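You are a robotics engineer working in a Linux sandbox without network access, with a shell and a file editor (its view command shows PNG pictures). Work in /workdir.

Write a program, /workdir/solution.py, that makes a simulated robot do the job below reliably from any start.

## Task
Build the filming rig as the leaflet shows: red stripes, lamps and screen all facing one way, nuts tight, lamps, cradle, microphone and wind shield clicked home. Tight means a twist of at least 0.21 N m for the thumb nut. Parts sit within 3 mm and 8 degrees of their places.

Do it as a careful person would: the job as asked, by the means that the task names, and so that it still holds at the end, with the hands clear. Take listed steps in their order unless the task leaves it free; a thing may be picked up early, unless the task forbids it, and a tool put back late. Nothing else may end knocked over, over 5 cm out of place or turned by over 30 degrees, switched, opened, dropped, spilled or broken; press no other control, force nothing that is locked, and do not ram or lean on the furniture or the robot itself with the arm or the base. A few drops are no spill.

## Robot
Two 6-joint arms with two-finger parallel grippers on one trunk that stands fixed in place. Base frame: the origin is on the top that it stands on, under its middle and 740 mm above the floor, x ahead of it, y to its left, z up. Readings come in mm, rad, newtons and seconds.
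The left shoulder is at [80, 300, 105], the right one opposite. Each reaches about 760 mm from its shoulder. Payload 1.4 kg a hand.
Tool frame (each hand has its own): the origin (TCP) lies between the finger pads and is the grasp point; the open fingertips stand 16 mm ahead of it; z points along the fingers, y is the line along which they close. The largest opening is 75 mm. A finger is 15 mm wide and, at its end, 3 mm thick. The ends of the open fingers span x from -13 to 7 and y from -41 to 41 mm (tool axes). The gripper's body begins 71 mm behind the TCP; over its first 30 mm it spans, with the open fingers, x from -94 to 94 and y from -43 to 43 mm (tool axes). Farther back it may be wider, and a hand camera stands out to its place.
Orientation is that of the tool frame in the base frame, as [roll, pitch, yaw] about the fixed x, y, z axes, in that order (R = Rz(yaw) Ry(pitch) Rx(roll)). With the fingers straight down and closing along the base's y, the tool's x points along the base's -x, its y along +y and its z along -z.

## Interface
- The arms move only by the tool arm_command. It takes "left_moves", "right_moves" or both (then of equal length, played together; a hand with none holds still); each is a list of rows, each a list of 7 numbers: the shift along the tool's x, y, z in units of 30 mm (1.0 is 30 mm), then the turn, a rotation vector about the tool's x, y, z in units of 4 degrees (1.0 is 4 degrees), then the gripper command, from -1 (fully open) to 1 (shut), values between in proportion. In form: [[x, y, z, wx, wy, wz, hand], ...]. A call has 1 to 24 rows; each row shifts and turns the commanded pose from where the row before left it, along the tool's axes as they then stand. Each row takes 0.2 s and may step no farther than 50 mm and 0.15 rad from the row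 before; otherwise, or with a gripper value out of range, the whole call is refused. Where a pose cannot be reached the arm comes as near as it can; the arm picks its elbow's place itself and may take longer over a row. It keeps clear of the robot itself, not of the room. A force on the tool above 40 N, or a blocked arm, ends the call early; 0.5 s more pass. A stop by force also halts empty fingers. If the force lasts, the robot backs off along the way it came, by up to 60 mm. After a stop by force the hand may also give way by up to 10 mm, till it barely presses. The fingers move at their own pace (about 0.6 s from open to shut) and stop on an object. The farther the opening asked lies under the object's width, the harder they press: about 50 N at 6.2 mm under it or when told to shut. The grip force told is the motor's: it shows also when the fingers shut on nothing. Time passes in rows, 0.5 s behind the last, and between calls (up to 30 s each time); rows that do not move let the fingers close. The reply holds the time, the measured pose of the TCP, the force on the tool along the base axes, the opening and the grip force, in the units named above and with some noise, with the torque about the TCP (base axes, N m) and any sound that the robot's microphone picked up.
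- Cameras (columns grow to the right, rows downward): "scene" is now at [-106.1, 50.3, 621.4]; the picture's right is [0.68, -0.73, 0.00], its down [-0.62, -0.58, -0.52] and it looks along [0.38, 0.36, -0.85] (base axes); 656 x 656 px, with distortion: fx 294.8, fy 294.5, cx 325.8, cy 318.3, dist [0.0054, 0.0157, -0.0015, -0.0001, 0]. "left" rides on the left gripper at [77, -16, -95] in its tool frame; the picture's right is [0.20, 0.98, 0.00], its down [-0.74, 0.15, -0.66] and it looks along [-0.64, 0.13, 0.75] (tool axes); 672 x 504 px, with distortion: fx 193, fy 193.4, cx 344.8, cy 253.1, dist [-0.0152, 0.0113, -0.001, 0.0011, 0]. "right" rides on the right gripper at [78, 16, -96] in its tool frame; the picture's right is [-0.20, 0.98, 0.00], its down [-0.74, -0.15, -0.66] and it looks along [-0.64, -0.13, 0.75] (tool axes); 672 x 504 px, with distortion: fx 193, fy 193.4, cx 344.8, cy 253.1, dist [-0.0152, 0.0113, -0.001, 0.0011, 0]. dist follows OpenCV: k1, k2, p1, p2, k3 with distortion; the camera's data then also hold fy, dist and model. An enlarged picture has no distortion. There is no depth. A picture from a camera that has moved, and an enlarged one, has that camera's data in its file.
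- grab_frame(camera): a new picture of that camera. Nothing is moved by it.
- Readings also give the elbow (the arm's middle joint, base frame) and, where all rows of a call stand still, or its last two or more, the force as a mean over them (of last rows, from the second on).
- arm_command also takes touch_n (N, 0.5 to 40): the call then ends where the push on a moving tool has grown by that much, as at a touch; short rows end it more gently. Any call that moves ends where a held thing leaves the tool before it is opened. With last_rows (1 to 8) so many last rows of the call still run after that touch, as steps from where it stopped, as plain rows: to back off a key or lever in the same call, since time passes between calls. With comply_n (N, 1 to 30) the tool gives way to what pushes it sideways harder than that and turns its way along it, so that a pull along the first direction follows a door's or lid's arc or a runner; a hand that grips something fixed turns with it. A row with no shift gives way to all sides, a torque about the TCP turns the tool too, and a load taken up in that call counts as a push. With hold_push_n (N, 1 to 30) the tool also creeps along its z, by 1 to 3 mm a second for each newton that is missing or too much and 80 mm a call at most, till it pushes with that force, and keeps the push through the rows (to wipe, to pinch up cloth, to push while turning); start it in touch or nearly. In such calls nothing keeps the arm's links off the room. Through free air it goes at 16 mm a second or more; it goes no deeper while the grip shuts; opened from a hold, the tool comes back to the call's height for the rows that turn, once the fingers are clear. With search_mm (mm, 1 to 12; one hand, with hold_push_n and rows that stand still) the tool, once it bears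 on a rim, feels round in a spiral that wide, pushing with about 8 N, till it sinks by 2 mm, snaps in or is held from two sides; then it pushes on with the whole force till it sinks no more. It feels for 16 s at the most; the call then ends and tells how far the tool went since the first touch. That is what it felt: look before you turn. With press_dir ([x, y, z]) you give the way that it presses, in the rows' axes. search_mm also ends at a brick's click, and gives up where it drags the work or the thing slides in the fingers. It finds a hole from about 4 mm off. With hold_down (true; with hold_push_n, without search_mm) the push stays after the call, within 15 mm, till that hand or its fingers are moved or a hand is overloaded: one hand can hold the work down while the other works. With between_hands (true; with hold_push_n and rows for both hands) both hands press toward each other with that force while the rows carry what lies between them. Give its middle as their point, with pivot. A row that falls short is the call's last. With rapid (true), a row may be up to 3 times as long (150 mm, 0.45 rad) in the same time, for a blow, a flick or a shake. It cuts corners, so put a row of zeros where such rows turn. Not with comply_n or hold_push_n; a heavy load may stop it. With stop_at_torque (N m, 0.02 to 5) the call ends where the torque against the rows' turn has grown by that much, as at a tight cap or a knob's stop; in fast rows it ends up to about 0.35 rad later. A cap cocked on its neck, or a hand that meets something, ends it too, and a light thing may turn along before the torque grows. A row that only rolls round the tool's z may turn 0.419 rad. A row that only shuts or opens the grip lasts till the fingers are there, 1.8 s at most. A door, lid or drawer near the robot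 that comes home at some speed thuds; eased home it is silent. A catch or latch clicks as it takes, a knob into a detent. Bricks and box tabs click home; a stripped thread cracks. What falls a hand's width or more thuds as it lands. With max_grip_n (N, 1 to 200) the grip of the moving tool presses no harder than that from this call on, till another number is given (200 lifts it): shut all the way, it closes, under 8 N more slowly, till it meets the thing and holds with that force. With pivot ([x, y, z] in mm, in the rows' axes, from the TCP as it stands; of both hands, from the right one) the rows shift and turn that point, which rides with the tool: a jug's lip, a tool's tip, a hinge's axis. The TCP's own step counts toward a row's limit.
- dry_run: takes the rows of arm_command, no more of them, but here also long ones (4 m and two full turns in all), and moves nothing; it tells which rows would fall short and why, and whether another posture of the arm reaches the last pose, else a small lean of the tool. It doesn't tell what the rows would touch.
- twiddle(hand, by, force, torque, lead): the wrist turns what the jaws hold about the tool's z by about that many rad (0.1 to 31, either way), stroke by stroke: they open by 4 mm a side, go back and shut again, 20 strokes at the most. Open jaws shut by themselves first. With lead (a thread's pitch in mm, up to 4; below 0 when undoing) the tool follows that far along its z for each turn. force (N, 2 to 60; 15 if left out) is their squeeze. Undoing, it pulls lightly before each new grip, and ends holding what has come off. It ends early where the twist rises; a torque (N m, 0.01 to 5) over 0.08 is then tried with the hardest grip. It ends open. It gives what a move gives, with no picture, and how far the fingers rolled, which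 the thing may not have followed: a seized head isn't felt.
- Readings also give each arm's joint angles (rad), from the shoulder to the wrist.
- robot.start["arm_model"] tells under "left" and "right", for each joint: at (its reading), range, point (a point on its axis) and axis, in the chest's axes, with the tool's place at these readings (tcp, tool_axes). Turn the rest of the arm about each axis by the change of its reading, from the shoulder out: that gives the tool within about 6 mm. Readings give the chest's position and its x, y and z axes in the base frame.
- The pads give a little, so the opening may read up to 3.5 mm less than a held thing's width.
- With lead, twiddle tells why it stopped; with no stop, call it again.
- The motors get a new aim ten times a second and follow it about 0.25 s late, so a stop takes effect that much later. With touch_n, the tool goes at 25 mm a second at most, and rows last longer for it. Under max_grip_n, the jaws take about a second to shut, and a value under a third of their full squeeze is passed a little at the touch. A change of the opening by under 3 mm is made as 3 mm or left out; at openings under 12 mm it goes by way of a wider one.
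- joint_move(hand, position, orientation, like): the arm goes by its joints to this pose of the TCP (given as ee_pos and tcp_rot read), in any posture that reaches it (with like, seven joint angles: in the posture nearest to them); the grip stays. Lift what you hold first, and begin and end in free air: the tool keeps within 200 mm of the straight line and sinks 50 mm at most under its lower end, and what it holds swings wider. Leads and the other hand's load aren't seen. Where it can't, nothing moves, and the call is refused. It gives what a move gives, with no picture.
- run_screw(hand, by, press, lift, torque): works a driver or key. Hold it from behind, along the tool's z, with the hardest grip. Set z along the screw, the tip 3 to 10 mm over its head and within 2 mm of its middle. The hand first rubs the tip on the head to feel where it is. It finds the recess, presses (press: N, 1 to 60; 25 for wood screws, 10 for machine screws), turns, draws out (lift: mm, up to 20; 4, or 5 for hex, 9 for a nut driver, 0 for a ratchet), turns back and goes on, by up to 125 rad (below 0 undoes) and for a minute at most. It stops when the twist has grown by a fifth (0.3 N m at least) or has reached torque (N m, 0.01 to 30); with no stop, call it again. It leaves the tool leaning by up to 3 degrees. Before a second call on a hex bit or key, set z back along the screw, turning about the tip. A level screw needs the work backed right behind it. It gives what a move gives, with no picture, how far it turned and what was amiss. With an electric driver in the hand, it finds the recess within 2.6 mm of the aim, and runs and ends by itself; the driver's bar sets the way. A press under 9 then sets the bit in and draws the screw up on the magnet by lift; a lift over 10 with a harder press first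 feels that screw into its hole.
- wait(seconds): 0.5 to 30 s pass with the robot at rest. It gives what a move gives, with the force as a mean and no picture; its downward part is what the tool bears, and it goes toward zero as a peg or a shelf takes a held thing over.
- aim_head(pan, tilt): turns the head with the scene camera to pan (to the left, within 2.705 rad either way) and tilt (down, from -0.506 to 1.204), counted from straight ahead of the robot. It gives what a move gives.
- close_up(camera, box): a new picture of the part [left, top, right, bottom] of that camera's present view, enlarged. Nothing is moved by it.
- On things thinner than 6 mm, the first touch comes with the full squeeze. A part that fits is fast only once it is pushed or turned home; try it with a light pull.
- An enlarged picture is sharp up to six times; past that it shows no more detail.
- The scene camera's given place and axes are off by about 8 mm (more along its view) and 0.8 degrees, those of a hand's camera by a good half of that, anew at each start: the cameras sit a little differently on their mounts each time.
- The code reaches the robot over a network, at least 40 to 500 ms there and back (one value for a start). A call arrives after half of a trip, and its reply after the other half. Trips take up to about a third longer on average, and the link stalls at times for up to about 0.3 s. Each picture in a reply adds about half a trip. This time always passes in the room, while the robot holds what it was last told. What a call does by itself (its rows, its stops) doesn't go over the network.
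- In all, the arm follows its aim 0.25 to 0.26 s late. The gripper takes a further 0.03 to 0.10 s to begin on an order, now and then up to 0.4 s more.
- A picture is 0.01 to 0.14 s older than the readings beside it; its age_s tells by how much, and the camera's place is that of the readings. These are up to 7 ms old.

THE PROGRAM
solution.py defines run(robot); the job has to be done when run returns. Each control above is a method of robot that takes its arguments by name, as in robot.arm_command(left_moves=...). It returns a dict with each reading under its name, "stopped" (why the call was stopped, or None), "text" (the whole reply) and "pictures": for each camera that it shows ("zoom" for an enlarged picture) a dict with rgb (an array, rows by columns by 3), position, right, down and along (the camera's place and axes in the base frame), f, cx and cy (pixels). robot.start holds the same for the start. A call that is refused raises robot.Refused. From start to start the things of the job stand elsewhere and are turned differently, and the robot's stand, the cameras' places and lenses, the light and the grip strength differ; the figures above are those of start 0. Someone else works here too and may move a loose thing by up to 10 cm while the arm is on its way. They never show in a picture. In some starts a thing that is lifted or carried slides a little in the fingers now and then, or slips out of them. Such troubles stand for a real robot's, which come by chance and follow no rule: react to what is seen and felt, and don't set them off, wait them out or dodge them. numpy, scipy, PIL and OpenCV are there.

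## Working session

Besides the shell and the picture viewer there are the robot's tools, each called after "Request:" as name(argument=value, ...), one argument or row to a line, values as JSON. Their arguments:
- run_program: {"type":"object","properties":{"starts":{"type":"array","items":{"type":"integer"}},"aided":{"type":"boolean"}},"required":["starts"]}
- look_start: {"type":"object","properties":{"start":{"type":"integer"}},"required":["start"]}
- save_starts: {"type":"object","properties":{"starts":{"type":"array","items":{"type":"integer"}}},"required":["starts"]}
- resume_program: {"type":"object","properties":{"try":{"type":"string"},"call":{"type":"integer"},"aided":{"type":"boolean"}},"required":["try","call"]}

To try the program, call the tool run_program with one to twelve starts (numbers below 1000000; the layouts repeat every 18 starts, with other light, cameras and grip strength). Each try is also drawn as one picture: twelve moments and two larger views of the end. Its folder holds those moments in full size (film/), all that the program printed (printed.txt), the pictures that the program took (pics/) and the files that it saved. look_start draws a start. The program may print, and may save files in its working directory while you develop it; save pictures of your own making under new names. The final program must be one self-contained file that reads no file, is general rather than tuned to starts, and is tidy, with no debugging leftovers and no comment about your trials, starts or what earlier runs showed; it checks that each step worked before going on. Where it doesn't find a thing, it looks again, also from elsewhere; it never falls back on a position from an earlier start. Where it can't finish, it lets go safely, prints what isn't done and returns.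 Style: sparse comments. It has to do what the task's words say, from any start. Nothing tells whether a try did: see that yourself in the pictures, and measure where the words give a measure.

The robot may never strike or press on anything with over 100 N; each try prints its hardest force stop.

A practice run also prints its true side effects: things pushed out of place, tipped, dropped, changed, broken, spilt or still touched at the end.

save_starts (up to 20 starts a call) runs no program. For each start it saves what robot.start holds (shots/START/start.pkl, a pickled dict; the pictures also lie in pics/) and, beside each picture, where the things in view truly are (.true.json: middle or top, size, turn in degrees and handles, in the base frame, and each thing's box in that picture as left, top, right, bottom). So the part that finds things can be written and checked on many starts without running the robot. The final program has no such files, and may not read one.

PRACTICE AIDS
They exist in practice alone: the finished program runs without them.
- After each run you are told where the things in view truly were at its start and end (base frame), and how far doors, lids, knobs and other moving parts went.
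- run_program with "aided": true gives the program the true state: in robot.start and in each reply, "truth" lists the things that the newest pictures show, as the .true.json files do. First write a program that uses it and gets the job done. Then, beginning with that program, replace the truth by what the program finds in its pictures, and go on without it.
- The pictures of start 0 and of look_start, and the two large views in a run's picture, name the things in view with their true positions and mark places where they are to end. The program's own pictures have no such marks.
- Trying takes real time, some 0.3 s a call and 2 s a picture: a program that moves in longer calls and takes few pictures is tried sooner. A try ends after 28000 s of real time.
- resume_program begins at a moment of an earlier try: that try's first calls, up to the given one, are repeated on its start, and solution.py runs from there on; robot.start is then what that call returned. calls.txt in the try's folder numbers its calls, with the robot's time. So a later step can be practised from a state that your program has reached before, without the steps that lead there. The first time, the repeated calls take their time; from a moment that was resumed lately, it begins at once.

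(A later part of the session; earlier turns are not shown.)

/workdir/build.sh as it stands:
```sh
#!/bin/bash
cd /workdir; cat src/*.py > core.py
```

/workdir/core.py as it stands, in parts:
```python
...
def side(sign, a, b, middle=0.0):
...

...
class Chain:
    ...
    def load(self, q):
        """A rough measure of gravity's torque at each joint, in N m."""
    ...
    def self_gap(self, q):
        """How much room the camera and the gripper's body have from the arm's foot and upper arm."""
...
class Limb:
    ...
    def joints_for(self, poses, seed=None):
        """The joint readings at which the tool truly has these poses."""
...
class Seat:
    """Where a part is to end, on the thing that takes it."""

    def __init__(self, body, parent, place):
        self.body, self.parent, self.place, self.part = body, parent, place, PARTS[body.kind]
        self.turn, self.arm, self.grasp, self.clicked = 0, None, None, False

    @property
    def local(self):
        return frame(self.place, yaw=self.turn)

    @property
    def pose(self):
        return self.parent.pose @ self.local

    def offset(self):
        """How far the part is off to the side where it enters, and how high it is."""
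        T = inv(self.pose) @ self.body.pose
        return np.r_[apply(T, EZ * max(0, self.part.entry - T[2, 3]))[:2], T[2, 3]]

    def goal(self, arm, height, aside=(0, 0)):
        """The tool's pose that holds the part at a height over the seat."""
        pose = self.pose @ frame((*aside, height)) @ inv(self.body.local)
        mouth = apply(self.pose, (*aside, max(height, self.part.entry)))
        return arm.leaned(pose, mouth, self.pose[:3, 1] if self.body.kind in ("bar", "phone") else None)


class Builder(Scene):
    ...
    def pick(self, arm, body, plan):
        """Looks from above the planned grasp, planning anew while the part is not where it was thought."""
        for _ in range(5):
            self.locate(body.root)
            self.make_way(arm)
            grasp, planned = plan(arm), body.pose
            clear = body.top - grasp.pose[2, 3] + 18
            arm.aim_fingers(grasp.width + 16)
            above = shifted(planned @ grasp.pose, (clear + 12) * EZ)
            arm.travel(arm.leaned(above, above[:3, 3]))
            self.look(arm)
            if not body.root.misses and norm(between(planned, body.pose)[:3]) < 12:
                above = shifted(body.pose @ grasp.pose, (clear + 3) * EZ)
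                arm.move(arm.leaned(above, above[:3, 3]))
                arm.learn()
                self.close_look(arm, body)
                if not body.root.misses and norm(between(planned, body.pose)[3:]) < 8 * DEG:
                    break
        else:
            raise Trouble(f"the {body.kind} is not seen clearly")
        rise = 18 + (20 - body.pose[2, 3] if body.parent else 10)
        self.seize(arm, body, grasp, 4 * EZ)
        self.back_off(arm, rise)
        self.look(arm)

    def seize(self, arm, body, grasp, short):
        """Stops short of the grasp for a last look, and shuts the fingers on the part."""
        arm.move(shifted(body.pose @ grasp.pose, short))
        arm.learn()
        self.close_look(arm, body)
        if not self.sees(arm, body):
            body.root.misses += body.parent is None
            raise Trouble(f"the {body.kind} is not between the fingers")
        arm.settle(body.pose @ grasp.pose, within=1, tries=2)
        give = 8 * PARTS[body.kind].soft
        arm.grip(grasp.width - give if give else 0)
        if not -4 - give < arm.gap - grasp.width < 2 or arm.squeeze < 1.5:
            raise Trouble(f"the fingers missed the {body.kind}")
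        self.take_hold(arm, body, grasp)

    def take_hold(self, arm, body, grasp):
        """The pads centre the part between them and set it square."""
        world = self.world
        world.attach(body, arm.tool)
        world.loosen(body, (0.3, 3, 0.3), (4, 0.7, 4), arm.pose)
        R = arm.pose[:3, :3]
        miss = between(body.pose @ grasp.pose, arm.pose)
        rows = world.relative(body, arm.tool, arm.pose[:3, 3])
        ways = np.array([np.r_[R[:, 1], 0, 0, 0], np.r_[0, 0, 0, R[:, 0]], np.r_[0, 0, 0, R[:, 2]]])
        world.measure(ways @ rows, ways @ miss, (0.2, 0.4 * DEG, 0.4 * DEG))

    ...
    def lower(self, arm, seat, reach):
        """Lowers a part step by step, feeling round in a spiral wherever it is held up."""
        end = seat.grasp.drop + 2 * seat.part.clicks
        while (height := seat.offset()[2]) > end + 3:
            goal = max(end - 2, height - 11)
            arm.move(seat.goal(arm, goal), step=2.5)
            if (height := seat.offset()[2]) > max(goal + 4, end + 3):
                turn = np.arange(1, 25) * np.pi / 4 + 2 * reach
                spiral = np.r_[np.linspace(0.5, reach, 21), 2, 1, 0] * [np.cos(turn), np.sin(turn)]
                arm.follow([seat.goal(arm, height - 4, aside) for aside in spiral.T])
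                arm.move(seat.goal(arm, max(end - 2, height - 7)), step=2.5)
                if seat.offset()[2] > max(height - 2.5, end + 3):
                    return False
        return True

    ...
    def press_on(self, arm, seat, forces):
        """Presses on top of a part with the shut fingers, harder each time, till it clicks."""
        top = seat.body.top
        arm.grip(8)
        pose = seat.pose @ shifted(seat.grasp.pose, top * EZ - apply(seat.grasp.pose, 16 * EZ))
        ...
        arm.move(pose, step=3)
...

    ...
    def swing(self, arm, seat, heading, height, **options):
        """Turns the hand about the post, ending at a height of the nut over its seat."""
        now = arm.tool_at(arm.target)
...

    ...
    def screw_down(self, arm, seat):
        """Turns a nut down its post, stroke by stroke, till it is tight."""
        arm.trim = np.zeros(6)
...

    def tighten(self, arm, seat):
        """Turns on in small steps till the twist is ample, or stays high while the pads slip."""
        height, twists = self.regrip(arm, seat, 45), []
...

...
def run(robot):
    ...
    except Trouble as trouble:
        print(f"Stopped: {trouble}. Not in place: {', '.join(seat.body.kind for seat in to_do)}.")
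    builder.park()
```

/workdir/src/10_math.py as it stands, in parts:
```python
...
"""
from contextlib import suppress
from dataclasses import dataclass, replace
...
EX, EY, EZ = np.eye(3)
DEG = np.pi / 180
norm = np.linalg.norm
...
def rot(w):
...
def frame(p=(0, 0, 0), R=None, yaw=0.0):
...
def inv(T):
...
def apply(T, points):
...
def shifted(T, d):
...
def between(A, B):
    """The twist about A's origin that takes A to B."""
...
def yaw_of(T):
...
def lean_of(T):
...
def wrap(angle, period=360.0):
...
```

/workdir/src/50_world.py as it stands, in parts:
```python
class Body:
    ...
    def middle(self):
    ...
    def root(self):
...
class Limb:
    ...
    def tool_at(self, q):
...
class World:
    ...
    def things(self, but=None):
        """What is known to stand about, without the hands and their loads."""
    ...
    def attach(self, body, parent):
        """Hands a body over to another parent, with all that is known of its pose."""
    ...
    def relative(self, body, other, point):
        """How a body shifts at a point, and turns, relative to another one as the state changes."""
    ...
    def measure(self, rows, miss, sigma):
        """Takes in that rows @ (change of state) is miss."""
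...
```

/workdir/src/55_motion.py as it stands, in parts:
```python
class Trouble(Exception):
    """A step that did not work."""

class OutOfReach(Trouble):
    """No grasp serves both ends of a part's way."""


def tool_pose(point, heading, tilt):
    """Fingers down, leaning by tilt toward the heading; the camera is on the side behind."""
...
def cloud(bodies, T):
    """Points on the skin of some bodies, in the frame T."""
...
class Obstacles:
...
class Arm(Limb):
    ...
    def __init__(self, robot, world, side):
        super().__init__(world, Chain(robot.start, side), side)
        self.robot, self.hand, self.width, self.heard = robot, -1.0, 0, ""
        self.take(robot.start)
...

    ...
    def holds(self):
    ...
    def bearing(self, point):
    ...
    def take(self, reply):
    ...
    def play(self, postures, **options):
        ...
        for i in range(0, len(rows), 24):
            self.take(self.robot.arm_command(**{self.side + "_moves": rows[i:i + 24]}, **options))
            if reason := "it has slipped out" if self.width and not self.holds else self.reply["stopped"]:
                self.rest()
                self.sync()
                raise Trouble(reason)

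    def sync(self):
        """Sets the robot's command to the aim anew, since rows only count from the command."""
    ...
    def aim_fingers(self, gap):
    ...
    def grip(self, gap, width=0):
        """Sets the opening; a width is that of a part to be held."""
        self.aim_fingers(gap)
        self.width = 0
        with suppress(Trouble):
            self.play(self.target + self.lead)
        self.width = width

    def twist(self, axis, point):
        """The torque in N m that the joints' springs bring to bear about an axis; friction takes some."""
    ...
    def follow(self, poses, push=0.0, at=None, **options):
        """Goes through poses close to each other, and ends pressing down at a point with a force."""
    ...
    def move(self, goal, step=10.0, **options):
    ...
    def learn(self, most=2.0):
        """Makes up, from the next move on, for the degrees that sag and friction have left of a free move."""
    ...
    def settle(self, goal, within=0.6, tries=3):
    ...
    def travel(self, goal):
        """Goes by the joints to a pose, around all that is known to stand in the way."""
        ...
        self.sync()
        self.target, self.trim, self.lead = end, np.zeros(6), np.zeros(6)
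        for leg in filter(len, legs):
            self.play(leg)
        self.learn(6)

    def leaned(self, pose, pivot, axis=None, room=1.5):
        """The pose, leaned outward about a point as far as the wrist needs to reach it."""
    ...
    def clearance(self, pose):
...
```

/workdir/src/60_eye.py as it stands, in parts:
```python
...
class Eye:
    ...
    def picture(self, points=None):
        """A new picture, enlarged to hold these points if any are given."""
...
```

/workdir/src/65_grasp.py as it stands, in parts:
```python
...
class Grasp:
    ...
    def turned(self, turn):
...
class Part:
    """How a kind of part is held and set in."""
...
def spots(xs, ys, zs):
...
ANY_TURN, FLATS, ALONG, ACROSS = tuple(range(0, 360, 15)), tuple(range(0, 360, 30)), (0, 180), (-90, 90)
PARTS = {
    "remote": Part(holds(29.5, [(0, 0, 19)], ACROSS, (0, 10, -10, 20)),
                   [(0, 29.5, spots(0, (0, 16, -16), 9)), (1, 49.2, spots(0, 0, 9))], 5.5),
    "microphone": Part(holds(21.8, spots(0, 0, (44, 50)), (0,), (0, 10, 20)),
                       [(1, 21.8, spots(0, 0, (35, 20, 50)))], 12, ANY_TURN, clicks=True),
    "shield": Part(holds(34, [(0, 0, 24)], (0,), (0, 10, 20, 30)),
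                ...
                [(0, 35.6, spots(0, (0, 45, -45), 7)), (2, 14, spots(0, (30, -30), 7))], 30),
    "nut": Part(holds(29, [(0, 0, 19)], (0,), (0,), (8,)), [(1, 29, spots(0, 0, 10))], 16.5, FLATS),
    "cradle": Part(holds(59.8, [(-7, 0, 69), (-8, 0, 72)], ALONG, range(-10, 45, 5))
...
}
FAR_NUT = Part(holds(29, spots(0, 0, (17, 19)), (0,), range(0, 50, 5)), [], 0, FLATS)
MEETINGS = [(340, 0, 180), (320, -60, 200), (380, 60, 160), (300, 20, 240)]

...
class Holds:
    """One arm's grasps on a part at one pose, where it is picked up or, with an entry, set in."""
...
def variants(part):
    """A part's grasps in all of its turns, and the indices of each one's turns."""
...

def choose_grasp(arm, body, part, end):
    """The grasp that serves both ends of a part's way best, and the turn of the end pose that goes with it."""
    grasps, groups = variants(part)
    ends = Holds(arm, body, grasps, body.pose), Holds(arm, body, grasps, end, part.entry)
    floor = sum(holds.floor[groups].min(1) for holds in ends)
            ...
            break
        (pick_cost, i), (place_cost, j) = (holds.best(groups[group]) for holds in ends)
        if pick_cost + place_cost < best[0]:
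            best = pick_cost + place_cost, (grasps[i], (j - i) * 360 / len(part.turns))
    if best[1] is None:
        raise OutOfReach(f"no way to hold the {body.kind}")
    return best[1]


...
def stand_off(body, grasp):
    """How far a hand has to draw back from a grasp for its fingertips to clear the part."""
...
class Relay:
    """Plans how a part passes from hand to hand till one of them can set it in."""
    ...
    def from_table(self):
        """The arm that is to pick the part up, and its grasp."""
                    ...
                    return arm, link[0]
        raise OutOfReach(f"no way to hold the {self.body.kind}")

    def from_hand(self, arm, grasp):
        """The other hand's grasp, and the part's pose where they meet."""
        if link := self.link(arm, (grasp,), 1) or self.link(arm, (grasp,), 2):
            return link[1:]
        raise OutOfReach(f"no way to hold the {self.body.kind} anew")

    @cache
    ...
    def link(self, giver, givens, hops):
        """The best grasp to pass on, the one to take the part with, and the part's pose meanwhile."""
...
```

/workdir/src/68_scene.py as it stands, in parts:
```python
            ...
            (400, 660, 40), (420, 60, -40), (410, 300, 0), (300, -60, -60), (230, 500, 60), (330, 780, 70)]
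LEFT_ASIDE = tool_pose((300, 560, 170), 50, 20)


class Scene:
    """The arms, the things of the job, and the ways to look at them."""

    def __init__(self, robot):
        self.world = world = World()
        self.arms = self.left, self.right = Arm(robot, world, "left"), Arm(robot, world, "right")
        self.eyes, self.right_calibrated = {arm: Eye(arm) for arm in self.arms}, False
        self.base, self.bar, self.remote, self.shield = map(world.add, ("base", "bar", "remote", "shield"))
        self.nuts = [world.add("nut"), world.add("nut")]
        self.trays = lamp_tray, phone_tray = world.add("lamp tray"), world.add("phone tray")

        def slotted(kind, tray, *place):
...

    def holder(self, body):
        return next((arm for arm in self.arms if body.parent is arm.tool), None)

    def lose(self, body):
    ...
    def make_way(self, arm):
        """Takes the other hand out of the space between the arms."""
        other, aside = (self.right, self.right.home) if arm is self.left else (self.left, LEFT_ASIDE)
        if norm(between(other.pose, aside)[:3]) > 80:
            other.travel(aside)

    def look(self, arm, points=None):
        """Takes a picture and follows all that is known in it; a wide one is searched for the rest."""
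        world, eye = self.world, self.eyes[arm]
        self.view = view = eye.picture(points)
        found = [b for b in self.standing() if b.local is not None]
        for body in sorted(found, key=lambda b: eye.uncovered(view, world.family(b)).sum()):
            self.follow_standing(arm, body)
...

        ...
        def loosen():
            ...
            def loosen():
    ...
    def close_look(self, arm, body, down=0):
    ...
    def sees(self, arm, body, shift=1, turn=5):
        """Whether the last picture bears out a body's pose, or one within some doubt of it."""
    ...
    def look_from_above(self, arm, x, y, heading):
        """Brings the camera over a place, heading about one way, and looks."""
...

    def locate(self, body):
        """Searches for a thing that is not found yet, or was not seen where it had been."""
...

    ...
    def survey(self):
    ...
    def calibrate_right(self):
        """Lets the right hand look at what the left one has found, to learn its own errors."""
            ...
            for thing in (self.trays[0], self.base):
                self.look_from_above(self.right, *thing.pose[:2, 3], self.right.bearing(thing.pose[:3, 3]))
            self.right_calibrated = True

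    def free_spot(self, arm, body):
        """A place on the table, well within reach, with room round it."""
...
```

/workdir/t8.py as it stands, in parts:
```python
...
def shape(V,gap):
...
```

```bash
cd /workdir && python3 - <<'E'
import re
def sub(path,a,b,n=1):
    s=open(path).read(); assert s.count(a)>=1,(path,a); open(path,'w').write(s.replace(a,b,n))
m='src/55_motion.py'
sub(m,'''        self.robot, self.hand, self.width, self.heard = robot, -1.0, 0, ""''','''        self.robot, self.hand, self.width, self.grasp, self.heard = robot, -1.0, 0, None, ""''')
sub(m,'''            self.take(self.robot.arm_command(**{self.side + "_moves": rows[i:i + 24]}, **options))
            if reason := "it has slipped out" if self.width and not self.holds else self.reply["stopped"]:
''','''            try:
                self.take(self.robot.arm_command(**{self.side + "_moves": rows[i:i + 24]}, **options))
                reason = "it has slipped out" if self.width and not self.holds else self.reply["stopped"]
            except self.robot.Refused as refusal:
                reason = f"refused: {refusal}"
            if reason:
''')
sub(m,'''        self.width = 0
        with suppress(Trouble):
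            self.play(self.target + self.lead)
''','''        self.width, self.trim = 0, np.zeros(6)
        with suppress(Trouble):
            self.play(self.target + self.lead)
''')
sub(m,'''        self.target, self.trim, self.lead = end, np.zeros(6), np.zeros(6)
        for leg in filter(len, legs):
            self.play(leg)
        self.learn(6)
''','''        self.target, self.lead = end, self.trim
        for leg in filter(len, legs):
            self.play(leg + self.trim)
        self.learn(6)

    def rise(self, by):
        goal = shifted(self.pose, by * EZ)
        self.move(self.leaned(goal, goal[:3, 3]), step=6)

    def draw_back(self, by):
        self.move(self.pose @ frame(-by * EZ), step=6)
''')
g='src/65_grasp.py'
sub(g,'''FAR_NUT = Part(holds(29, spots(0, 0, (17, 19)), (0,), range(0, 50, 5)), [], 0, FLATS)
''','')
sub(g,'''Part(holds(29, [(0, 0, 19)], (0,), (0,), (8,)),''','''Part(holds(29, spots(0, 0, (19, 17)), (0,), range(0, 50, 5), (8,)),''')
sub(g,'''    """The grasp that serves both ends of a part's way best, and the turn of the end pose that goes with it."""''','''    """The grasp that serves both ends of a part's way best, if there is one."""''')
sub(g,'''        (pick_cost, i), (place_cost, j) = (holds.best(groups[group]) for holds in ends)
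        if pick_cost + place_cost < best[0]:
            best = pick_cost + place_cost, (grasps[i], (j - i) * 360 / len(part.turns))
    if best[1] is None:
        raise OutOfReach(f"no way to hold the {body.kind}")
    return best[1]
''','''        (pick_cost, k), (place_cost, _) = (holds.best(groups[group]) for holds in ends)
        if pick_cost + place_cost < best[0]:
            best = pick_cost + place_cost, grasps[k]
    return best[1]
''')
sub(g,'def choose_grasp(arm, body, part, end):','def choose_grasp(arm, body, end):')
sub(g,'''    grasps, groups = variants(part)
    ends = Holds(arm, body, grasps, body.pose), Holds(arm, body, grasps, end, part.entry)''','''    part = PARTS[body.kind]
    grasps, groups = variants(part)
    ends = Holds(arm, body, grasps, body.pose), Holds(arm, body, grasps, end, part.entry)''')
E
cat > src/70_task.py <<'E'


PITCH = 1.25
PUSHES = (8, 13, 19, 25, 30, 34)


class Seat:
    """Where a part is to end, on the thing that takes it."""

    def __init__(self, body, parent, place):
        self.body, self.parent, self.place, self.part = body, parent, place, PARTS[body.kind]
        self.turn, self.clicked, self.stuck = 0, False, False
        body.homes.append((parent, self.local))

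    @property
    def local(self):
        return frame(self.place, yaw=self.turn)

    @property
    def pose(self):
        return self.parent.pose @ self.local

    def offset(self):
        """How far the part is off to the side where it enters, and how high it is."""
        T = inv(self.pose) @ self.body.pose
        return np.r_[apply(T, EZ * max(0, self.part.entry - T[2, 3]))[:2], T[2, 3]]

    def entered(self):
        T = inv(self.pose) @ self.body.pose
        faces_right = len(self.part.turns) > 1 or abs(yaw_of(T)) < 8
        return norm(T[:2, 3]) < 3.5 and lean_of(T) < 8 and faces_right and -4 < T[2, 3] < max(4, self.part.entry - 2)

    def goal(self, arm, height, aside=(0, 0)):
        """The tool's pose that holds the part at a height over the seat."""
        pose = self.pose @ frame((*aside, height)) @ inv(self.body.local)
        mouth = apply(self.pose, (*aside, max(height, self.part.entry)))
        return arm.leaned(pose, mouth, self.pose[:3, 1] if self.body.kind in ("bar", "phone") else None)


class Builder(Scene):
    def steps(self):
        base, bar, lamps = self.base, self.bar, self.lamps
        yield Seat(self.remote, base, (*BRACKET, 12))
        yield Seat(self.microphone, base, (*SOCKET, 14))
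        yield Seat(self.shield, self.microphone, (0, 0, 57))
        yield from (Seat(tube, base, (*post, 12)) for tube, post in zip(self.tubes, POSTS))
        yield Seat(bar, base, (-40, 0, 92))
        yield from (Seat(nut, base, (*post, 106)) for nut, post in zip(self.nuts, POSTS))
        yield Seat(self.cradle, bar, (0, 0, 2))
        yield from (Seat(lamp, bar, (0, y, 2)) for lamp, y in zip(lamps, (135, -135)))
        yield from (Seat(battery, lamp, (-16.5, 0, 34)) for battery, lamp in zip(self.batteries, lamps))
        yield from (Seat(filter_, lamp, (12.4, 0, 26)) for filter_, lamp in zip(self.filters, lamps))
        yield Seat(self.phone, self.cradle, (0, 0, 40))

    def install(self, seat, tries=8):
        body = seat.body
        for attempt in range(tries):
            try:
                if attempt:
                    self.recover(body)
                self.locate(seat.parent.root)
                self.locate(body.root)
                if not self.holder(body) and (seat.stuck or not seat.entered()):
                    self.pick(seat)
                if self.holder(body):
                    self.set_in(self.ready_hand(seat), seat)
                else:
                    self.look_at(self.left, body)
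                return self.screw_down(self.left, seat) if body.kind == "nut" else self.finish(seat)
            except Trouble as trouble:
                print(f"Trouble with the {body.kind}: {trouble}.")
        raise Trouble(f"the {body.kind} cannot be set in")

    def recover(self, body):
        """Gets the hands, and the part if it is still held, clear of all else."""
        if (holder := self.holder(body)) and not holder.holds:
            self.lose(body)
        holder = self.holder(body)
        for arm in self.arms:
            if arm is not holder:
                if arm.width or arm.squeeze > 1.5:
                    arm.grip(arm.gap + 12)
                if arm.clearance(arm.pose) < 12:
                    arm.draw_back(60) if holder else arm.rise(40)
        if holder:
            self.lift(holder, body)

    def park(self):
        for body in self.world.bodies:
            if body.kind in PARTS and self.holder(body):
                with suppress(Trouble):
                    self.recover(body)
                    if arm := self.holder(body):
                        self.put_down(arm, body)
        for arm in (self.right, self.left):
            if norm(between(arm.pose, arm.home)[:3]) > 40:
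                with suppress(Trouble):
                    arm.travel(arm.home)

    # Picking up

    def plan_pick(self, seat):
        if grasp := choose_grasp(self.left, seat.body, seat.pose):
            return self.left, grasp
        self.calibrate_right()
        if grasp := choose_grasp(self.right, seat.body, seat.pose):
            return self.right, grasp
        return Relay(self.arms, seat.body, seat.pose, 6).from_table()

    def pick(self, seat):
        """Looks from above the planned grasp, planning anew while the part is not where it was thought."""
        body, unseen = seat.body, 0

        def above(margin):
            pose = body.pose @ grasp.pose
            pose = shifted(pose, (body.corners[:, 2].max() - pose[2, 3] + 18 + margin) * EZ)
            return arm.leaned(pose, pose[:3, 3])

        def as_planned():
            change = between(planned, body.pose)
            return not body.root.misses and norm(change[:3]) < 12 and (len(seat.part.turns) > 1 or norm(change[3:]) < 12 * DEG)

        for _ in range(5):
            self.locate(body.root)
            (arm, grasp), planned = self.plan_pick(seat), body.pose
            self.make_way(arm)
            arm.aim_fingers(grasp.width + 16)
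            arm.travel(above(12))
            self.look(arm)
            if as_planned():
                arm.move(above(3))
                arm.learn()
                self.close_look(arm, body)
                if not self.sees(arm, body):
                    unseen += 1
                    if unseen % 2 == 0 and not body.root.misses:
                        self.lose(body)
                elif as_planned():
                    self.seize(arm, body, grasp, EZ)
                    self.lift(arm, body)
                    return self.look(arm)
        raise Trouble("it is not seen clearly")

    def seize(self, arm, body, grasp, back):
        """Stops short of the grasp for a last look, and shuts the fingers on the part."""
        arm.move(shifted(body.pose @ grasp.pose, 4 * back))
        arm.learn()
        self.close_look(arm, body)
        if not self.sees(arm, body):
            raise Trouble("it is not between the fingers")
        arm.settle(body.pose @ grasp.pose, within=1, tries=2)
        if np.ptp(body.corners[:, 2]) < 10 and not self.holder(body):
            arm.move(body.pose @ grasp.pose, push=3)
        gap = grasp.width - 10 * PARTS[body.kind].soft
        arm.grip(gap * PARTS[body.kind].soft, gap)
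        if not arm.holds or abs(arm.gap - gap) > 3.5:
            raise Trouble("the fingers missed it")
        self.take_hold(arm, body, grasp)

    def take_hold(self, arm, body, grasp):
        """The pads centre the part between them and set it square."""
        world = self.world
        arm.grasp, body.astray, body.misses = grasp, None, 0
        world.attach(body, arm.tool)
        world.loosen(body, (0.3, 3, 0.3), (4, 0.7, 4), arm.pose)
        R = arm.pose[:3, :3]
        miss = between(body.pose @ grasp.pose, arm.pose)
        rows = world.relative(body, arm.tool, arm.pose[:3, 3])
        ways = np.array([np.r_[R[:, 1], 0, 0, 0], np.r_[0, 0, 0, R[:, 0]], np.r_[0, 0, 0, R[:, 2]]])
        world.measure(ways @ rows, ways @ miss, (0.2, 0.4 * DEG, 0.4 * DEG))

    def lift(self, arm, body):
        """Lifts a part clear, and again if its weight has sagged the arm."""
        room = Obstacles(self.world.things())
        for _ in range(2):
            points = cloud([body], frame())
            if rise := next((rise for rise in range(0, 130, 5) if room.gap(points + rise * EZ) > 10), 130):
                arm.rise(rise + 5)
                arm.learn(6)

    def let_go(self, arm, body):
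        arm.grip(arm.grasp.width + 10)
        if arm.grasp.final:
            arm.rise(body.corners[:, 2].max() - arm.pose[2, 3] + 26)
        else:
            arm.draw_back(stand_off(body, arm.grasp) + 10)

    def put_down(self, arm, body):
        """Sets a part down on a free spot, as flat as the hand can lay it."""
        spot = self.free_spot(arm, body)
        rests = [frame(yaw=yaw) @ rest for rest in resting_poses(body) for yaw in ANY_TURN]
        grasps = [Grasp(rest @ inv(body.local), arm.grasp.width, apply(rest, body.shape.middle)[2] / 2) for rest in rests]
        cost, k = Holds(arm, body, grasps, spot, 20).best(range(len(grasps)))
        if cost == np.inf:
            raise Trouble("there is no way to put it down")
        goal = spot @ grasps[k].pose
        self.make_way(arm)
        arm.travel(shifted(goal, 25 * EZ))
        arm.settle(shifted(goal, 6 * EZ), tries=1)
        arm.move(shifted(goal, -EZ), step=3)
        self.world.put(body, None, spot @ rests[k], (3, 3, 0), 3)
        body.astray = body.pose
        self.let_go(arm, body)

    # Changing hands

    def ready_hand(self, seat):
        """Passes a part from hand to hand till one holds it so that it can be set in."""
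        body = seat.body
        for _ in range(3):
            arm, seat.turn = self.holder(body), 0
            arm.grasp = held = replace(arm.grasp, pose=inv(body.local), cost=0)
            ways = list(product(seat.part.turns, sorted({grasp.drop for grasp in seat.part.grasps})))
            grasps = [replace(held, drop=drop, cost=drop / 8).turned(turn) for turn, drop in ways]
            cost, k = Holds(arm, body, grasps, seat.pose, seat.part.entry, 2.5 * held.final).best(range(len(grasps)))
            if cost < np.inf:
                seat.turn, held.drop = ways[k]
                return arm
            self.calibrate_right()
            if not (plan := Relay(self.arms, body, seat.pose, 3.5).from_hand(arm, held)):
                break
            self.hand_over(arm, body, *plan)
        self.put_down(self.holder(body), body)
        raise Trouble("it has to be picked up anew")

    def hand_over(self, giver, body, grasp, pose):
        taker, back = self.other(giver), stand_off(body, grasp)
        self.make_way(giver)
        giver.travel(pose @ inv(body.local))
        self.look(giver)
        taker.aim_fingers(grasp.width + 16)
        taker.travel(body.pose @ grasp.pose @ frame(-(back + 15) * EZ))
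        self.look(taker)
        taker.settle(body.pose @ grasp.pose @ frame(-back * EZ), tries=1)
        self.close_look(taker, body)
        if not self.sees(taker, body, 5):
            raise Trouble("the other hand does not see it")
        self.seize(taker, body, grasp, -taker.pose[:3, 2])
        giver.grip(giver.grasp.width + 12)
        giver.draw_back(stand_off(body, giver.grasp) + 10)
        taker.learn(6)
        self.make_way(taker)
        self.look(taker)

    # Setting in

    def set_in(self, arm, seat):
        body, part, planned = seat.body, seat.part, seat.pose
        self.make_way(arm)
        arm.heard, seat.stuck = "", False
        arm.travel(seat.goal(arm, part.entry + part.rim + 16))
        self.look(arm)
        if seat.parent.root.misses or norm(between(planned, seat.pose)[:3]) > 15:
            raise Trouble("its seat is not where it was")
        for attempt in range(4):
            self.line_up(arm, seat)
            if self.lower(arm, seat, 2.5 + attempt / 2):
                break
        else:
            raise Trouble("it does not go in")
        with suppress(Trouble):
            for force in () if arm.grasp.drop else PUSHES[1:] if part.clicks and not part.soft else (4,):
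                if "snap" not in arm.heard:
                    arm.move(seat.goal(arm, max(0, seat.offset()[2] - 2)), push=force, at=seat.pose[:3, 3])
            arm.move(seat.goal(arm, seat.offset()[2]))
        seat.clicked = "snap" in arm.heard
        self.world.put(body, seat.parent, seat.local @ frame(7.4 * EZ * (body.kind == "nut")), (0.3, 0.3, 0.5), 0.7)
        self.let_go(arm, body)
        self.look(arm)

    def line_up(self, arm, seat):
        top = seat.part.entry + seat.part.rim
        for height in (top + 7, top + 4):
            arm.move(seat.goal(arm, height), step=6)
            arm.learn()
            self.close_look(arm, seat.body, height - seat.part.entry + 5)
        if seat.parent.root.share < 0.45:
            seat.parent.root.misses += 1
            raise Trouble("its seat is not seen")
        for _ in range(4):
            arm.move(seat.goal(arm, top + 2))
            arm.learn()
            if norm(seat.offset()[:2]) < 0.7:
                break

    def lower(self, arm, seat, reach):
        """Lowers a part step by step, feeling round in a spiral wherever it is held up."""
        end = arm.grasp.drop + 2 * seat.part.clicks
        while (height := seat.offset()[2]) > end + 3 and "snap" not in arm.heard:
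            goal = max(end - 2, height - 11)
            arm.move(seat.goal(arm, goal), step=2.5)
            if (height := seat.offset()[2]) > max(goal + 4, end + 3):
                turn = np.arange(1, 25) * np.pi / 4 + 2 * reach
                spiral = np.r_[np.linspace(0.5, reach, 21), 2, 1, 0] * [np.cos(turn), np.sin(turn)]
                arm.follow([seat.goal(arm, height - 4, aside) for aside in spiral.T])
                arm.move(seat.goal(arm, max(end - 2, height - 7)), step=2.5)
                if seat.offset()[2] > max(height - 2.5, end + 3):
                    return "snap" in arm.heard
        return True

    def finish(self, seat):
        """Sees that a part is home, and presses on it if it is not."""
        body = seat.body
        for _ in range(2):
            if seat.clicked or self.height_of(seat) < 3 and not seat.part.clicks:
                break
            self.press_on(seat, PUSHES if seat.part.clicks else (3, 7))
        if not seat.clicked and self.height_of(seat) > 4:
            seat.stuck = True
            raise Trouble("it sticks")
        if seat.part.clicks and not seat.clicked:
            print(f"The {body.kind} looks to be home, but no click was heard.")
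        self.world.put(body, seat.parent, seat.local, 0.3, 0.7)

    def height_of(self, seat):
        body = seat.body
        self.world.loosen(body, (0.8, 0.8, 6), (1.5, 1.5, 0))
        self.close_look(self.looker, body, -8)
        if not (self.sees(self.looker, body, 5, 10) and seat.entered()):
            self.lose(body)
            raise Trouble("it is not in its place")
        return seat.offset()[2]

    def press_on(self, seat, forces):
        """Presses on top of a part with the shut fingers, harder each time, till it clicks."""
        body = seat.body
        corners = body.shape.corners
        top = corners[corners[:, 2] > body.top - 0.1]
        top = np.r_[(top.min(0) + top.max(0))[:2] / 2, body.top]
        poses = [Grasp(tool_pose(top, heading, tilt) @ frame(-16 * EZ), 0, tilt / 5 + 2 * abs(np.sin(heading * DEG)))
                 for heading in ANY_TURN for tilt in range(0, 45, 5)]
        for arm in (self.looker, self.other(self.looker)):
            cost, k = Holds(arm, body, poses, body.pose, 10).best(range(len(poses)))
            if cost < np.inf:
                break
        else:
            raise Trouble("it cannot be pressed")
        self.make_way(arm)
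        arm.grip(2)
        arm.travel(shifted(body.pose @ poses[k].pose, 14 * EZ))
        self.close_look(arm, body)
        pose, arm.heard = body.pose @ poses[k].pose, ""
        arm.settle(shifted(pose, 8 * EZ), within=1.5)
        with suppress(Trouble):
            arm.move(pose, step=3)
            for force in forces:
                if "snap" not in arm.heard:
                    arm.move(pose, push=force, at=apply(pose, 16 * EZ))
        seat.clicked = "snap" in arm.heard
        arm.move(shifted(pose, 15 * EZ))
        arm.aim_fingers(50)
        arm.rise(10)
        self.look(arm)

    # The nuts; headings count from the line between the arm's foot and the post

    def over_nut(self, arm, seat, heading, height):
        at = seat.pose[:3, 3] + (height + 19) * EZ
        return arm.leaned(tool_pose(at, arm.bearing(at) + heading, 0), at - 10 * EZ)

    def swing(self, arm, seat, heading, height, **options):
        """Turns the hand about the post, ending at a height of the nut over its seat."""
        now = arm.tool_at(arm.target)
        start = wrap(np.arctan2(-now[0, 1], now[1, 1]) / DEG - arm.bearing(seat.pose[:3, 3])), now[2, 3] - seat.pose[2, 3] - 19
        path = np.linspace(start, (heading, height), int(abs(heading - start[0]) / 7.5) + 2)[1:]
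        arm.follow([self.over_nut(arm, seat, *step) for step in path], **options)

    @contextmanager
    def gripping(self, arm, seat, heading):
        """Turns the open hand back, sees how high the nut is, and holds it there meanwhile."""
        nut, base = seat.body, seat.parent
        self.swing(arm, seat, heading, seat.offset()[2])
        arm.sync()
        self.close_look(arm, nut, 8)
        height = np.clip(seat.offset()[2], 0, 9)
        if norm(between(arm.pose, self.over_nut(arm, seat, heading, height))[:3]) > 2.5:
            arm.move(self.over_nut(arm, seat, heading, height))
        arm.grip(0, 29)
        if abs(arm.gap - 29) > 2.5:
            raise Trouble("the fingers missed it")
        self.world.attach(nut, arm.tool)
        try:
            yield height
        finally:
            local = frame(seat.place + np.clip(seat.offset()[2], 0, 9) * EZ, yaw=yaw_of(inv(base.pose) @ nut.pose))
            self.world.put(nut, base, local, (0.2, 0.2, 1), (0.3, 0.3, 8))
            arm.grip(42)

    def screw_down(self, arm, seat):
        """Turns a nut down its post, stroke by stroke, till it is tight."""
        self.make_way(arm)
        arm.aim_fingers(42)
        arm.travel(self.over_nut(arm, seat, 75, 34))
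        self.look(arm)
        height = self.height_of(seat)
        arm.move(self.over_nut(arm, seat, 75, height), step=6)
        for _ in range(30):
            resists = True
            with self.gripping(arm, seat, 75) as height, suppress(Trouble):
                self.swing(arm, seat, -75, height - PITCH * 150 / 360 - 0.5, stop_at_torque=0.3)
                resists = arm.twist(-EZ, seat.pose[:3, 3]) > 0.4
            if resists and self.tighten(arm, seat):
                return arm.rise(35)
        raise Trouble("it does not come tight")

    def tighten(self, arm, seat):
        """Turns on in small steps till the twist is ample, or stays high while the pads slip."""
        twists = []
        with self.gripping(arm, seat, 45) as height:
            for heading in range(40, -45, -5):
                self.swing(arm, seat, heading, height)
                twists.append(arm.twist(-EZ, seat.pose[:3, 3]))
                if tight := twists[-1] > 0.7 or sum(twist > 0.47 for twist in twists) > 4:
                    break
            arm.move(arm.pose)
        if tight and height > 2.5:
            raise Trouble("it jams above the bar")
        return tight


def run(robot):
    builder = Builder(robot)
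    to_do = list(builder.steps())
    try:
        builder.survey()
        while to_do:
            builder.install(to_do[0])
            to_do.pop(0)
    except Trouble as trouble:
        print(f"Stopped: {trouble}. Not in place: {', '.join(seat.body.kind for seat in to_do)}.")
    builder.park()
E
python3 - <<'E'
def sub(path,a,b,n=1):
    s=open(path).read(); assert s.count(a)>=1,(path,a); open(path,'w').write(s.replace(a,b,n))
sub('/workdir/src/10_math.py','from contextlib import suppress','from contextlib import contextmanager, suppress')
g='/workdir/src/65_grasp.py'
sub(g,'''        raise OutOfReach(f"no way to hold the {self.body.kind}")''','''        raise Trouble("there is no way to hold it")''')
sub(g,'''        """The other hand's grasp, and the part's pose where they meet."""
        if link := self.link(arm, (grasp,), 1) or self.link(arm, (grasp,), 2):
            return link[1:]
        raise OutOfReach(f"no way to hold the {self.body.kind} anew")
''','''        """The other hand's grasp, and the part's pose where they meet; None if there is no way."""
        if link := self.link(arm, (grasp,), 1) or self.link(arm, (grasp,), 2):
            return link[1:]
''')
sub('/workdir/src/55_motion.py','''class OutOfReach(Trouble):
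    """No grasp serves both ends of a part's way."""


''','')
s='/workdir/src/68_scene.py'
sub(s,'''    def holder(self, body):''','''    def other(self, arm):
        return self.right if arm is self.left else self.left

    def holder(self, body):''')
sub(s,'''        other, aside = (self.right, self.right.home) if arm is self.left else (self.left, LEFT_ASIDE)
''','''        other, aside = self.other(arm), self.right.home if arm is self.left else LEFT_ASIDE
''')
sub(s,'''        self.view = view = eye.picture(points)
''','''        view = eye.picture(points)
        self.view, self.looker = view, arm
''')
sub(s,'''    def locate(self, body):''','''    def look_at(self, arm, body):
        self.look_from_above(arm, *body.middle[:2], arm.bearing(body.middle))

    def locate(self, body):''')
sub(s,'''                self.look_from_above(self.right, *thing.pose[:2, 3], self.right.bearing(thing.pose[:3, 3]))''','''                self.look_at(self.right, thing)''')
sub(s,'''LEFT_ASIDE = tool_pose((300, 560, 170), 50, 20)
''','''LEFT_ASIDE = tool_pose((300, 560, 170), 50, 20)


def resting_poses(body):
    """The ways a part can lie or stand on a level top, with its middle over the origin."""
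    poses = []
    for w in ((0, 0, 0), (180, 0, 0), (0, 90, 0), (0, -90, 0), (90, 0, 0), (-90, 0, 0))[:3 if len(PARTS[body.kind].turns) > 1 else 6]:
        R = rot(np.multiply(w, DEG))
        corners = body.shape.corners @ R.T
        size = np.ptp(corners, axis=0)
        if size[2] < 4 * size[:2].min():
            poses.append(frame(-np.r_[(R @ body.shape.middle)[:2], corners[:, 2].min()], R))
    return poses
''')
E
```

```text
(no output)
```

```bash
cd /workdir && cat > ed.py <<'E'
def sub(path,a,b,n=1):
    path=path if '/' in path or path.endswith('.py') else __import__('glob').glob(f'/workdir/src/{path}_*.py')[0]
    s=open(path).read(); assert s.count(a)>=1,(path,a); open(path,'w').write(s.replace(a,b,n))
E
python3 - <<'E'
from ed import sub
sub('70','''        for _ in range(2):
            if seat.clicked or self.height_of(seat) < 3 and not seat.part.clicks:
                break
            self.press_on(seat, PUSHES if seat.part.clicks else (3, 7))
        if not seat.clicked and self.height_of(seat) > 4:
            seat.stuck = True
            raise Trouble("it sticks")
        if seat.part.clicks and not seat.clicked:
            print(f"The {body.kind} looks to be home, but no click was heard.")
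''','''        for presses_left in (2, 1, 0):
            if seat.clicked or (height := self.height_of(seat)) < 3 and not seat.part.clicks:
                break
            if presses_left:
                self.press_on(seat, PUSHES if seat.part.clicks else (3, 7))
            elif height > 4:
                seat.stuck = True
                raise Trouble("it sticks")
            elif seat.part.clicks:
                print(f"The {body.kind} looks to be home, but no click was heard.")
''')
sub('70','''        else:
            raise Trouble("it cannot be pressed")
        self.make_way(arm)
        arm.grip(2)
        arm.travel(shifted(body.pose @ poses[k].pose, 14 * EZ))
        self.close_look(arm, body)
''','''        else:
            return
        self.make_way(arm)
        arm.travel(shifted(body.pose @ poses[k].pose, 14 * EZ))
        self.close_look(arm, body)
        arm.grip(2)
''')
sub('70','''                    arm.draw_back(60) if holder else arm.rise(40)
''','''                    with suppress(Trouble):
                        if holder:
                            arm.draw_back(60)
                        else:
                            arm.rise(40)
''')
sub('70',''' > end + 3 and "snap" not in arm.heard:''',''' > end + 3:''')
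sub('70','''                    return "snap" in arm.heard
''','''                    return False
''')
sub('70','''        gap = grasp.width - 10 * PARTS[body.kind].soft
        arm.grip(gap * PARTS[body.kind].soft, gap)
        if not arm.holds or abs(arm.gap - gap) > 3.5:
''','''        gap, width = (grasp.width - 10,) * 2 if PARTS[body.kind].soft else (0, grasp.width)
        arm.grip(gap, width)
        if not arm.holds or abs(arm.gap - width) > 3.5:
''')
E
./build.sh && python3 -m pyflakes core.py 2>/dev/null | head; cat > plan_t.py <<'E'
import sys;sys.path.insert(0,'/workdir')
from dev import *
import json
def setup(n,off=None):
    d=pickle.load(open(f'/workdir/shots/{n}/start.pkl','rb'))
    class F:
        start=d
    B=Builder(F);T={}
    for t in json.load(open(f'/workdir/shots/{n}/pics/000_scene.true.json'))['things']: T.setdefault(t['name'],[]).append(frame([*t['centre'][:2],0],yaw=t['yaw']-90))
    B.base.local=T['rig base'][0];B.bar.local=T['cross bar'][0];B.remote.local=T['shutter remote'][0]
    for b,t in zip(B.nuts,T['thumb nut']*2): b.local=t
    B.trays[1].local=T['phone cradle'][0]@frame([5,0,0]);a,b=T['battery pack'];B.trays[0].local=frame((a[:3,3]+b[:3,3])/2,a[:3,:3])@frame([-10,0,0])
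    B.shield.local=frame((B.remote.local[:3,3]+B.base.local[:3,3]+[80,-130,0])/2)
    if off is not None: B.left.errors[0]=np.array(off)*DEG
    B.right_calibrated=True
    return B
hd=lambda T:round(np.arctan2(-T[0,1],T[1,1])/DEG)
def line(w,b,g,pose,tag,t):
    T=pose@g.pose; q=w.joints_for(T)
    print(f'  {tag} {w.side[0]} {b.kind:10s}',g.pose[:3,3].round(),'w',g.width,'drop',g.drop,'at',T[:3,3].round(),'head',hd(T),'lean',round(np.arccos(-T[2,2])/DEG),'room',w.chain.room(q).round(),'self',w.chain.self_gap(q).round(),f'{time.time()-t:.1f}s')
def hold(B,w,b,g): w.grasp=g; b.parent,b.local=w.tool,inv(g.pose)
def plan(B,s,verb):
    b=s.body; t=time.time(); w,g=B.plan_pick(s); verb=verb or w is B.right or not g.final
    if verb: line(w,b,g,b.pose,'pick',t)
    hold(B,w,b,g)
    def ho(giver,body,grasp,pose):
        line(giver,b,giver.grasp,pose,' give',t); line(B.other(giver),b,grasp,pose,' take',t); hold(B,B.other(giver),b,grasp)
    def pd(arm,body): raise Trouble('put down')
    B.hand_over=ho; B.put_down=pd
    w=B.ready_hand(s)
    if verb: line(w,b,w.grasp,s.pose,'  set',t)
VERB='-v' in sys.argv; KINDS=[a for a in sys.argv if a in PARTS]
if __name__=='__main__':
  for a in [x for x in sys.argv[1:] if ':' in x]:
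    n,off=map(int,a.split(':'));B=setup(n,(0,0,0,off,0,0) if off<10 else np.random.default_rng(off+100*n).normal(size=6)*(2,1.5,1.5,2.5,2,2));print('start',a,B.base.local[:3,3])
    for s in B.steps():
        try: plan(B,s,VERB or s.body.kind in KINDS)
        except Trouble as e: print('  FAIL',s.body.kind,e)
        s.body.parent,s.body.local=s.parent,s.local
E
time python3 plan_t.py 2:0 -v
```

```text
start 2:0 [240. 300.   0.]
  pick l remote     [ 0.  0. 19.] w 29.5 drop 0 at [408.   3.  19.] head -54 lean 10 room [28.] self [182.] 0.0s
    set l remote     [-0. -0. 19.] w 29.5 drop 0 at [270. 345.  31.] head -90 lean 10 room [20.] self [81.] 0.0s
  pick l microphone [ 0.  0. 44.] w 21.8 drop 0 at [272. 540.  52.] head 23 lean 0 room [25.] self [132.] 0.0s
    set l microphone [ 0.  0. 44.] w 21.8 drop 0 at [270. 250.  58.] head -15 lean 0 room [28.] self [57.] 0.0s
  pick l shield     [ 0.  0. 24.] w 34 drop 0 at [364.  86.  24.] head -30 lean 0 room [25.] self [157.] 0.0s
    set l shield     [ 0.  0. 24.] w 34 drop 0 at [270. 250.  95.] head -15 lean 0 room [19.] self [59.] 0.0s
  pick l tube       [ 0.  0. 50.] w 21.8 drop 0 at [263. 601.  54.] head 68 lean 15 room [40.] self [172.] 0.2s
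    set l tube       [ 0. -0. 50.] w 21.8 drop 0 at [200. 225.  62.] head 0 lean 15 room [32.] self [20.] 0.2s
  pick l tube       [ 0.  0. 50.] w 21.8 drop 0 at [255. 663.  54.] head 68 lean 25 room [51.] self [206.] 0.3s
    set l tube       [ 0.  0. 50.] w 21.8 drop 0 at [200. 375.  62.] head 60 lean 25 room [30.] self [19.] 0.3s
  pick l bar        [ 0. 25. 19.] w 35.6 drop 0 at [404. 329.  19.] head 95 lean 0 room [33.] self [196.] 0.1s
    set l bar        [ 0. 25. 19.] w 35.6 drop 0 at [200. 325. 111.] head 90 lean 0 room [10.] self [43.] 0.1s
  pick l nut        [ 0.  0. 19.] w 29 drop 8 at [412. 511.  19.] head 38 lean 10 room [36.] self [191.] 0.2s
    set l nut        [ 0. -0. 19.] w 29 drop 8 at [200. 225. 125.] head -30 lean 10 room [16.] self [22.] 0.2s
  pick l nut        [ 0.  0. 19.] w 29 drop 8 at [393. 589.  19.] head 50 lean 10 room [31.] self [193.] 0.2s
    set l nut        [-0.  0. 19.] w 29 drop 8 at [200. 375. 125.] head 30 lean 10 room [16.] self [24.] 0.2s
  pick l cradle     [-8.  0. 72.] w 59.8 drop 0 at [196. 592.  80.] head 8 lean 25 room [35.] self [172.] 0.1s
    set l cradle     [-8.  0. 72.] w 59.8 drop 0 at [192. 300. 166.] head 0 lean 25 room [12.] self [18.] 0.1s
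  pick l lamp       [ 0.  0. 52.] w 53.6 drop 0 at [130.  11.  60.] head 3 lean 15 room [29.] self [158.] 0.0s
    set l lamp       [ 0.  0. 52.] w 53.6 drop 0 at [200. 435. 146.] head 0 lean 15 room [14.] self [76.] 0.0s
  pick l lamp       [ 0.  0. 52.] w 53.6 drop 0 at [135. -85.  60.] head 3 lean 15 room [22.] self [206.] 0.0s
    set l lamp       [ 0.  0. 52.] w 53.6 drop 0 at [200. 165. 146.] head 0 lean 15 room [14.] self [92.] 0.0s
  pick l battery    [-1.  0. 51.] w 35.6 drop 11 at [194. -82.  55.] head 3 lean 25 room [27.] self [215.] 0.1s
    set l battery    [-1.  0. 51.] w 35.6 drop 11 at [182. 435. 179.] head 0 lean 25 room [9.] self [83.] 0.2s
  pick l battery    [-1.  0. 51.] w 35.6 drop 11 at [189.  14.  55.] head 3 lean 25 room [35.] self [168.] 0.2s
    set l battery    [-1.  0. 51.] w 35.6 drop 11 at [182. 165. 179.] head 0 lean 25 room [9.] self [91.] 0.2s
  pick l filter     [-2.  0. 55.] w 45.6 drop 15 at [243. -79.  59.] head 3 lean 35 room [33.] self [226.] 0.1s
    set l filter     [-2.  0. 55.] w 45.6 drop 15 at [210. 435. 175.] head 0 lean 35 room [17.] self [79.] 0.1s
  pick l filter     [-2.  0. 55.] w 45.6 drop 15 at [238.  16.  59.] head 3 lean 35 room [42.] self [181.] 0.1s
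    set l filter     [-2.  0. 55.] w 45.6 drop 15 at [210. 165. 175.] head 0 lean 35 room [17.] self [98.] 0.1s
  pick l phone      [ 0. 56. 54.] w 8.4 drop 0 at [142. 641.  58.] head 98 lean 0 room [21.] self [154.] 2.0s
   give l phone      [-0. 56. 54.] w 8.4 drop 0 at [430.  70. 185.] head 5 lean 30 room [28.] self [215.] 2.7s
   take r phone      [  0. -58.  56.] w 8.4 drop 0 at [330.  50. 135.] head 5 lean 83 room [20.] self [247.] 2.7s
    set r phone      [ -0. -58.  56.] w 8.4 drop 0 at [200. 242. 190.] head 90 lean 55 room [52.] self [271.] 2.7s
real	0m5.613s
user	0m5.823s
sys	0m0.085s
```

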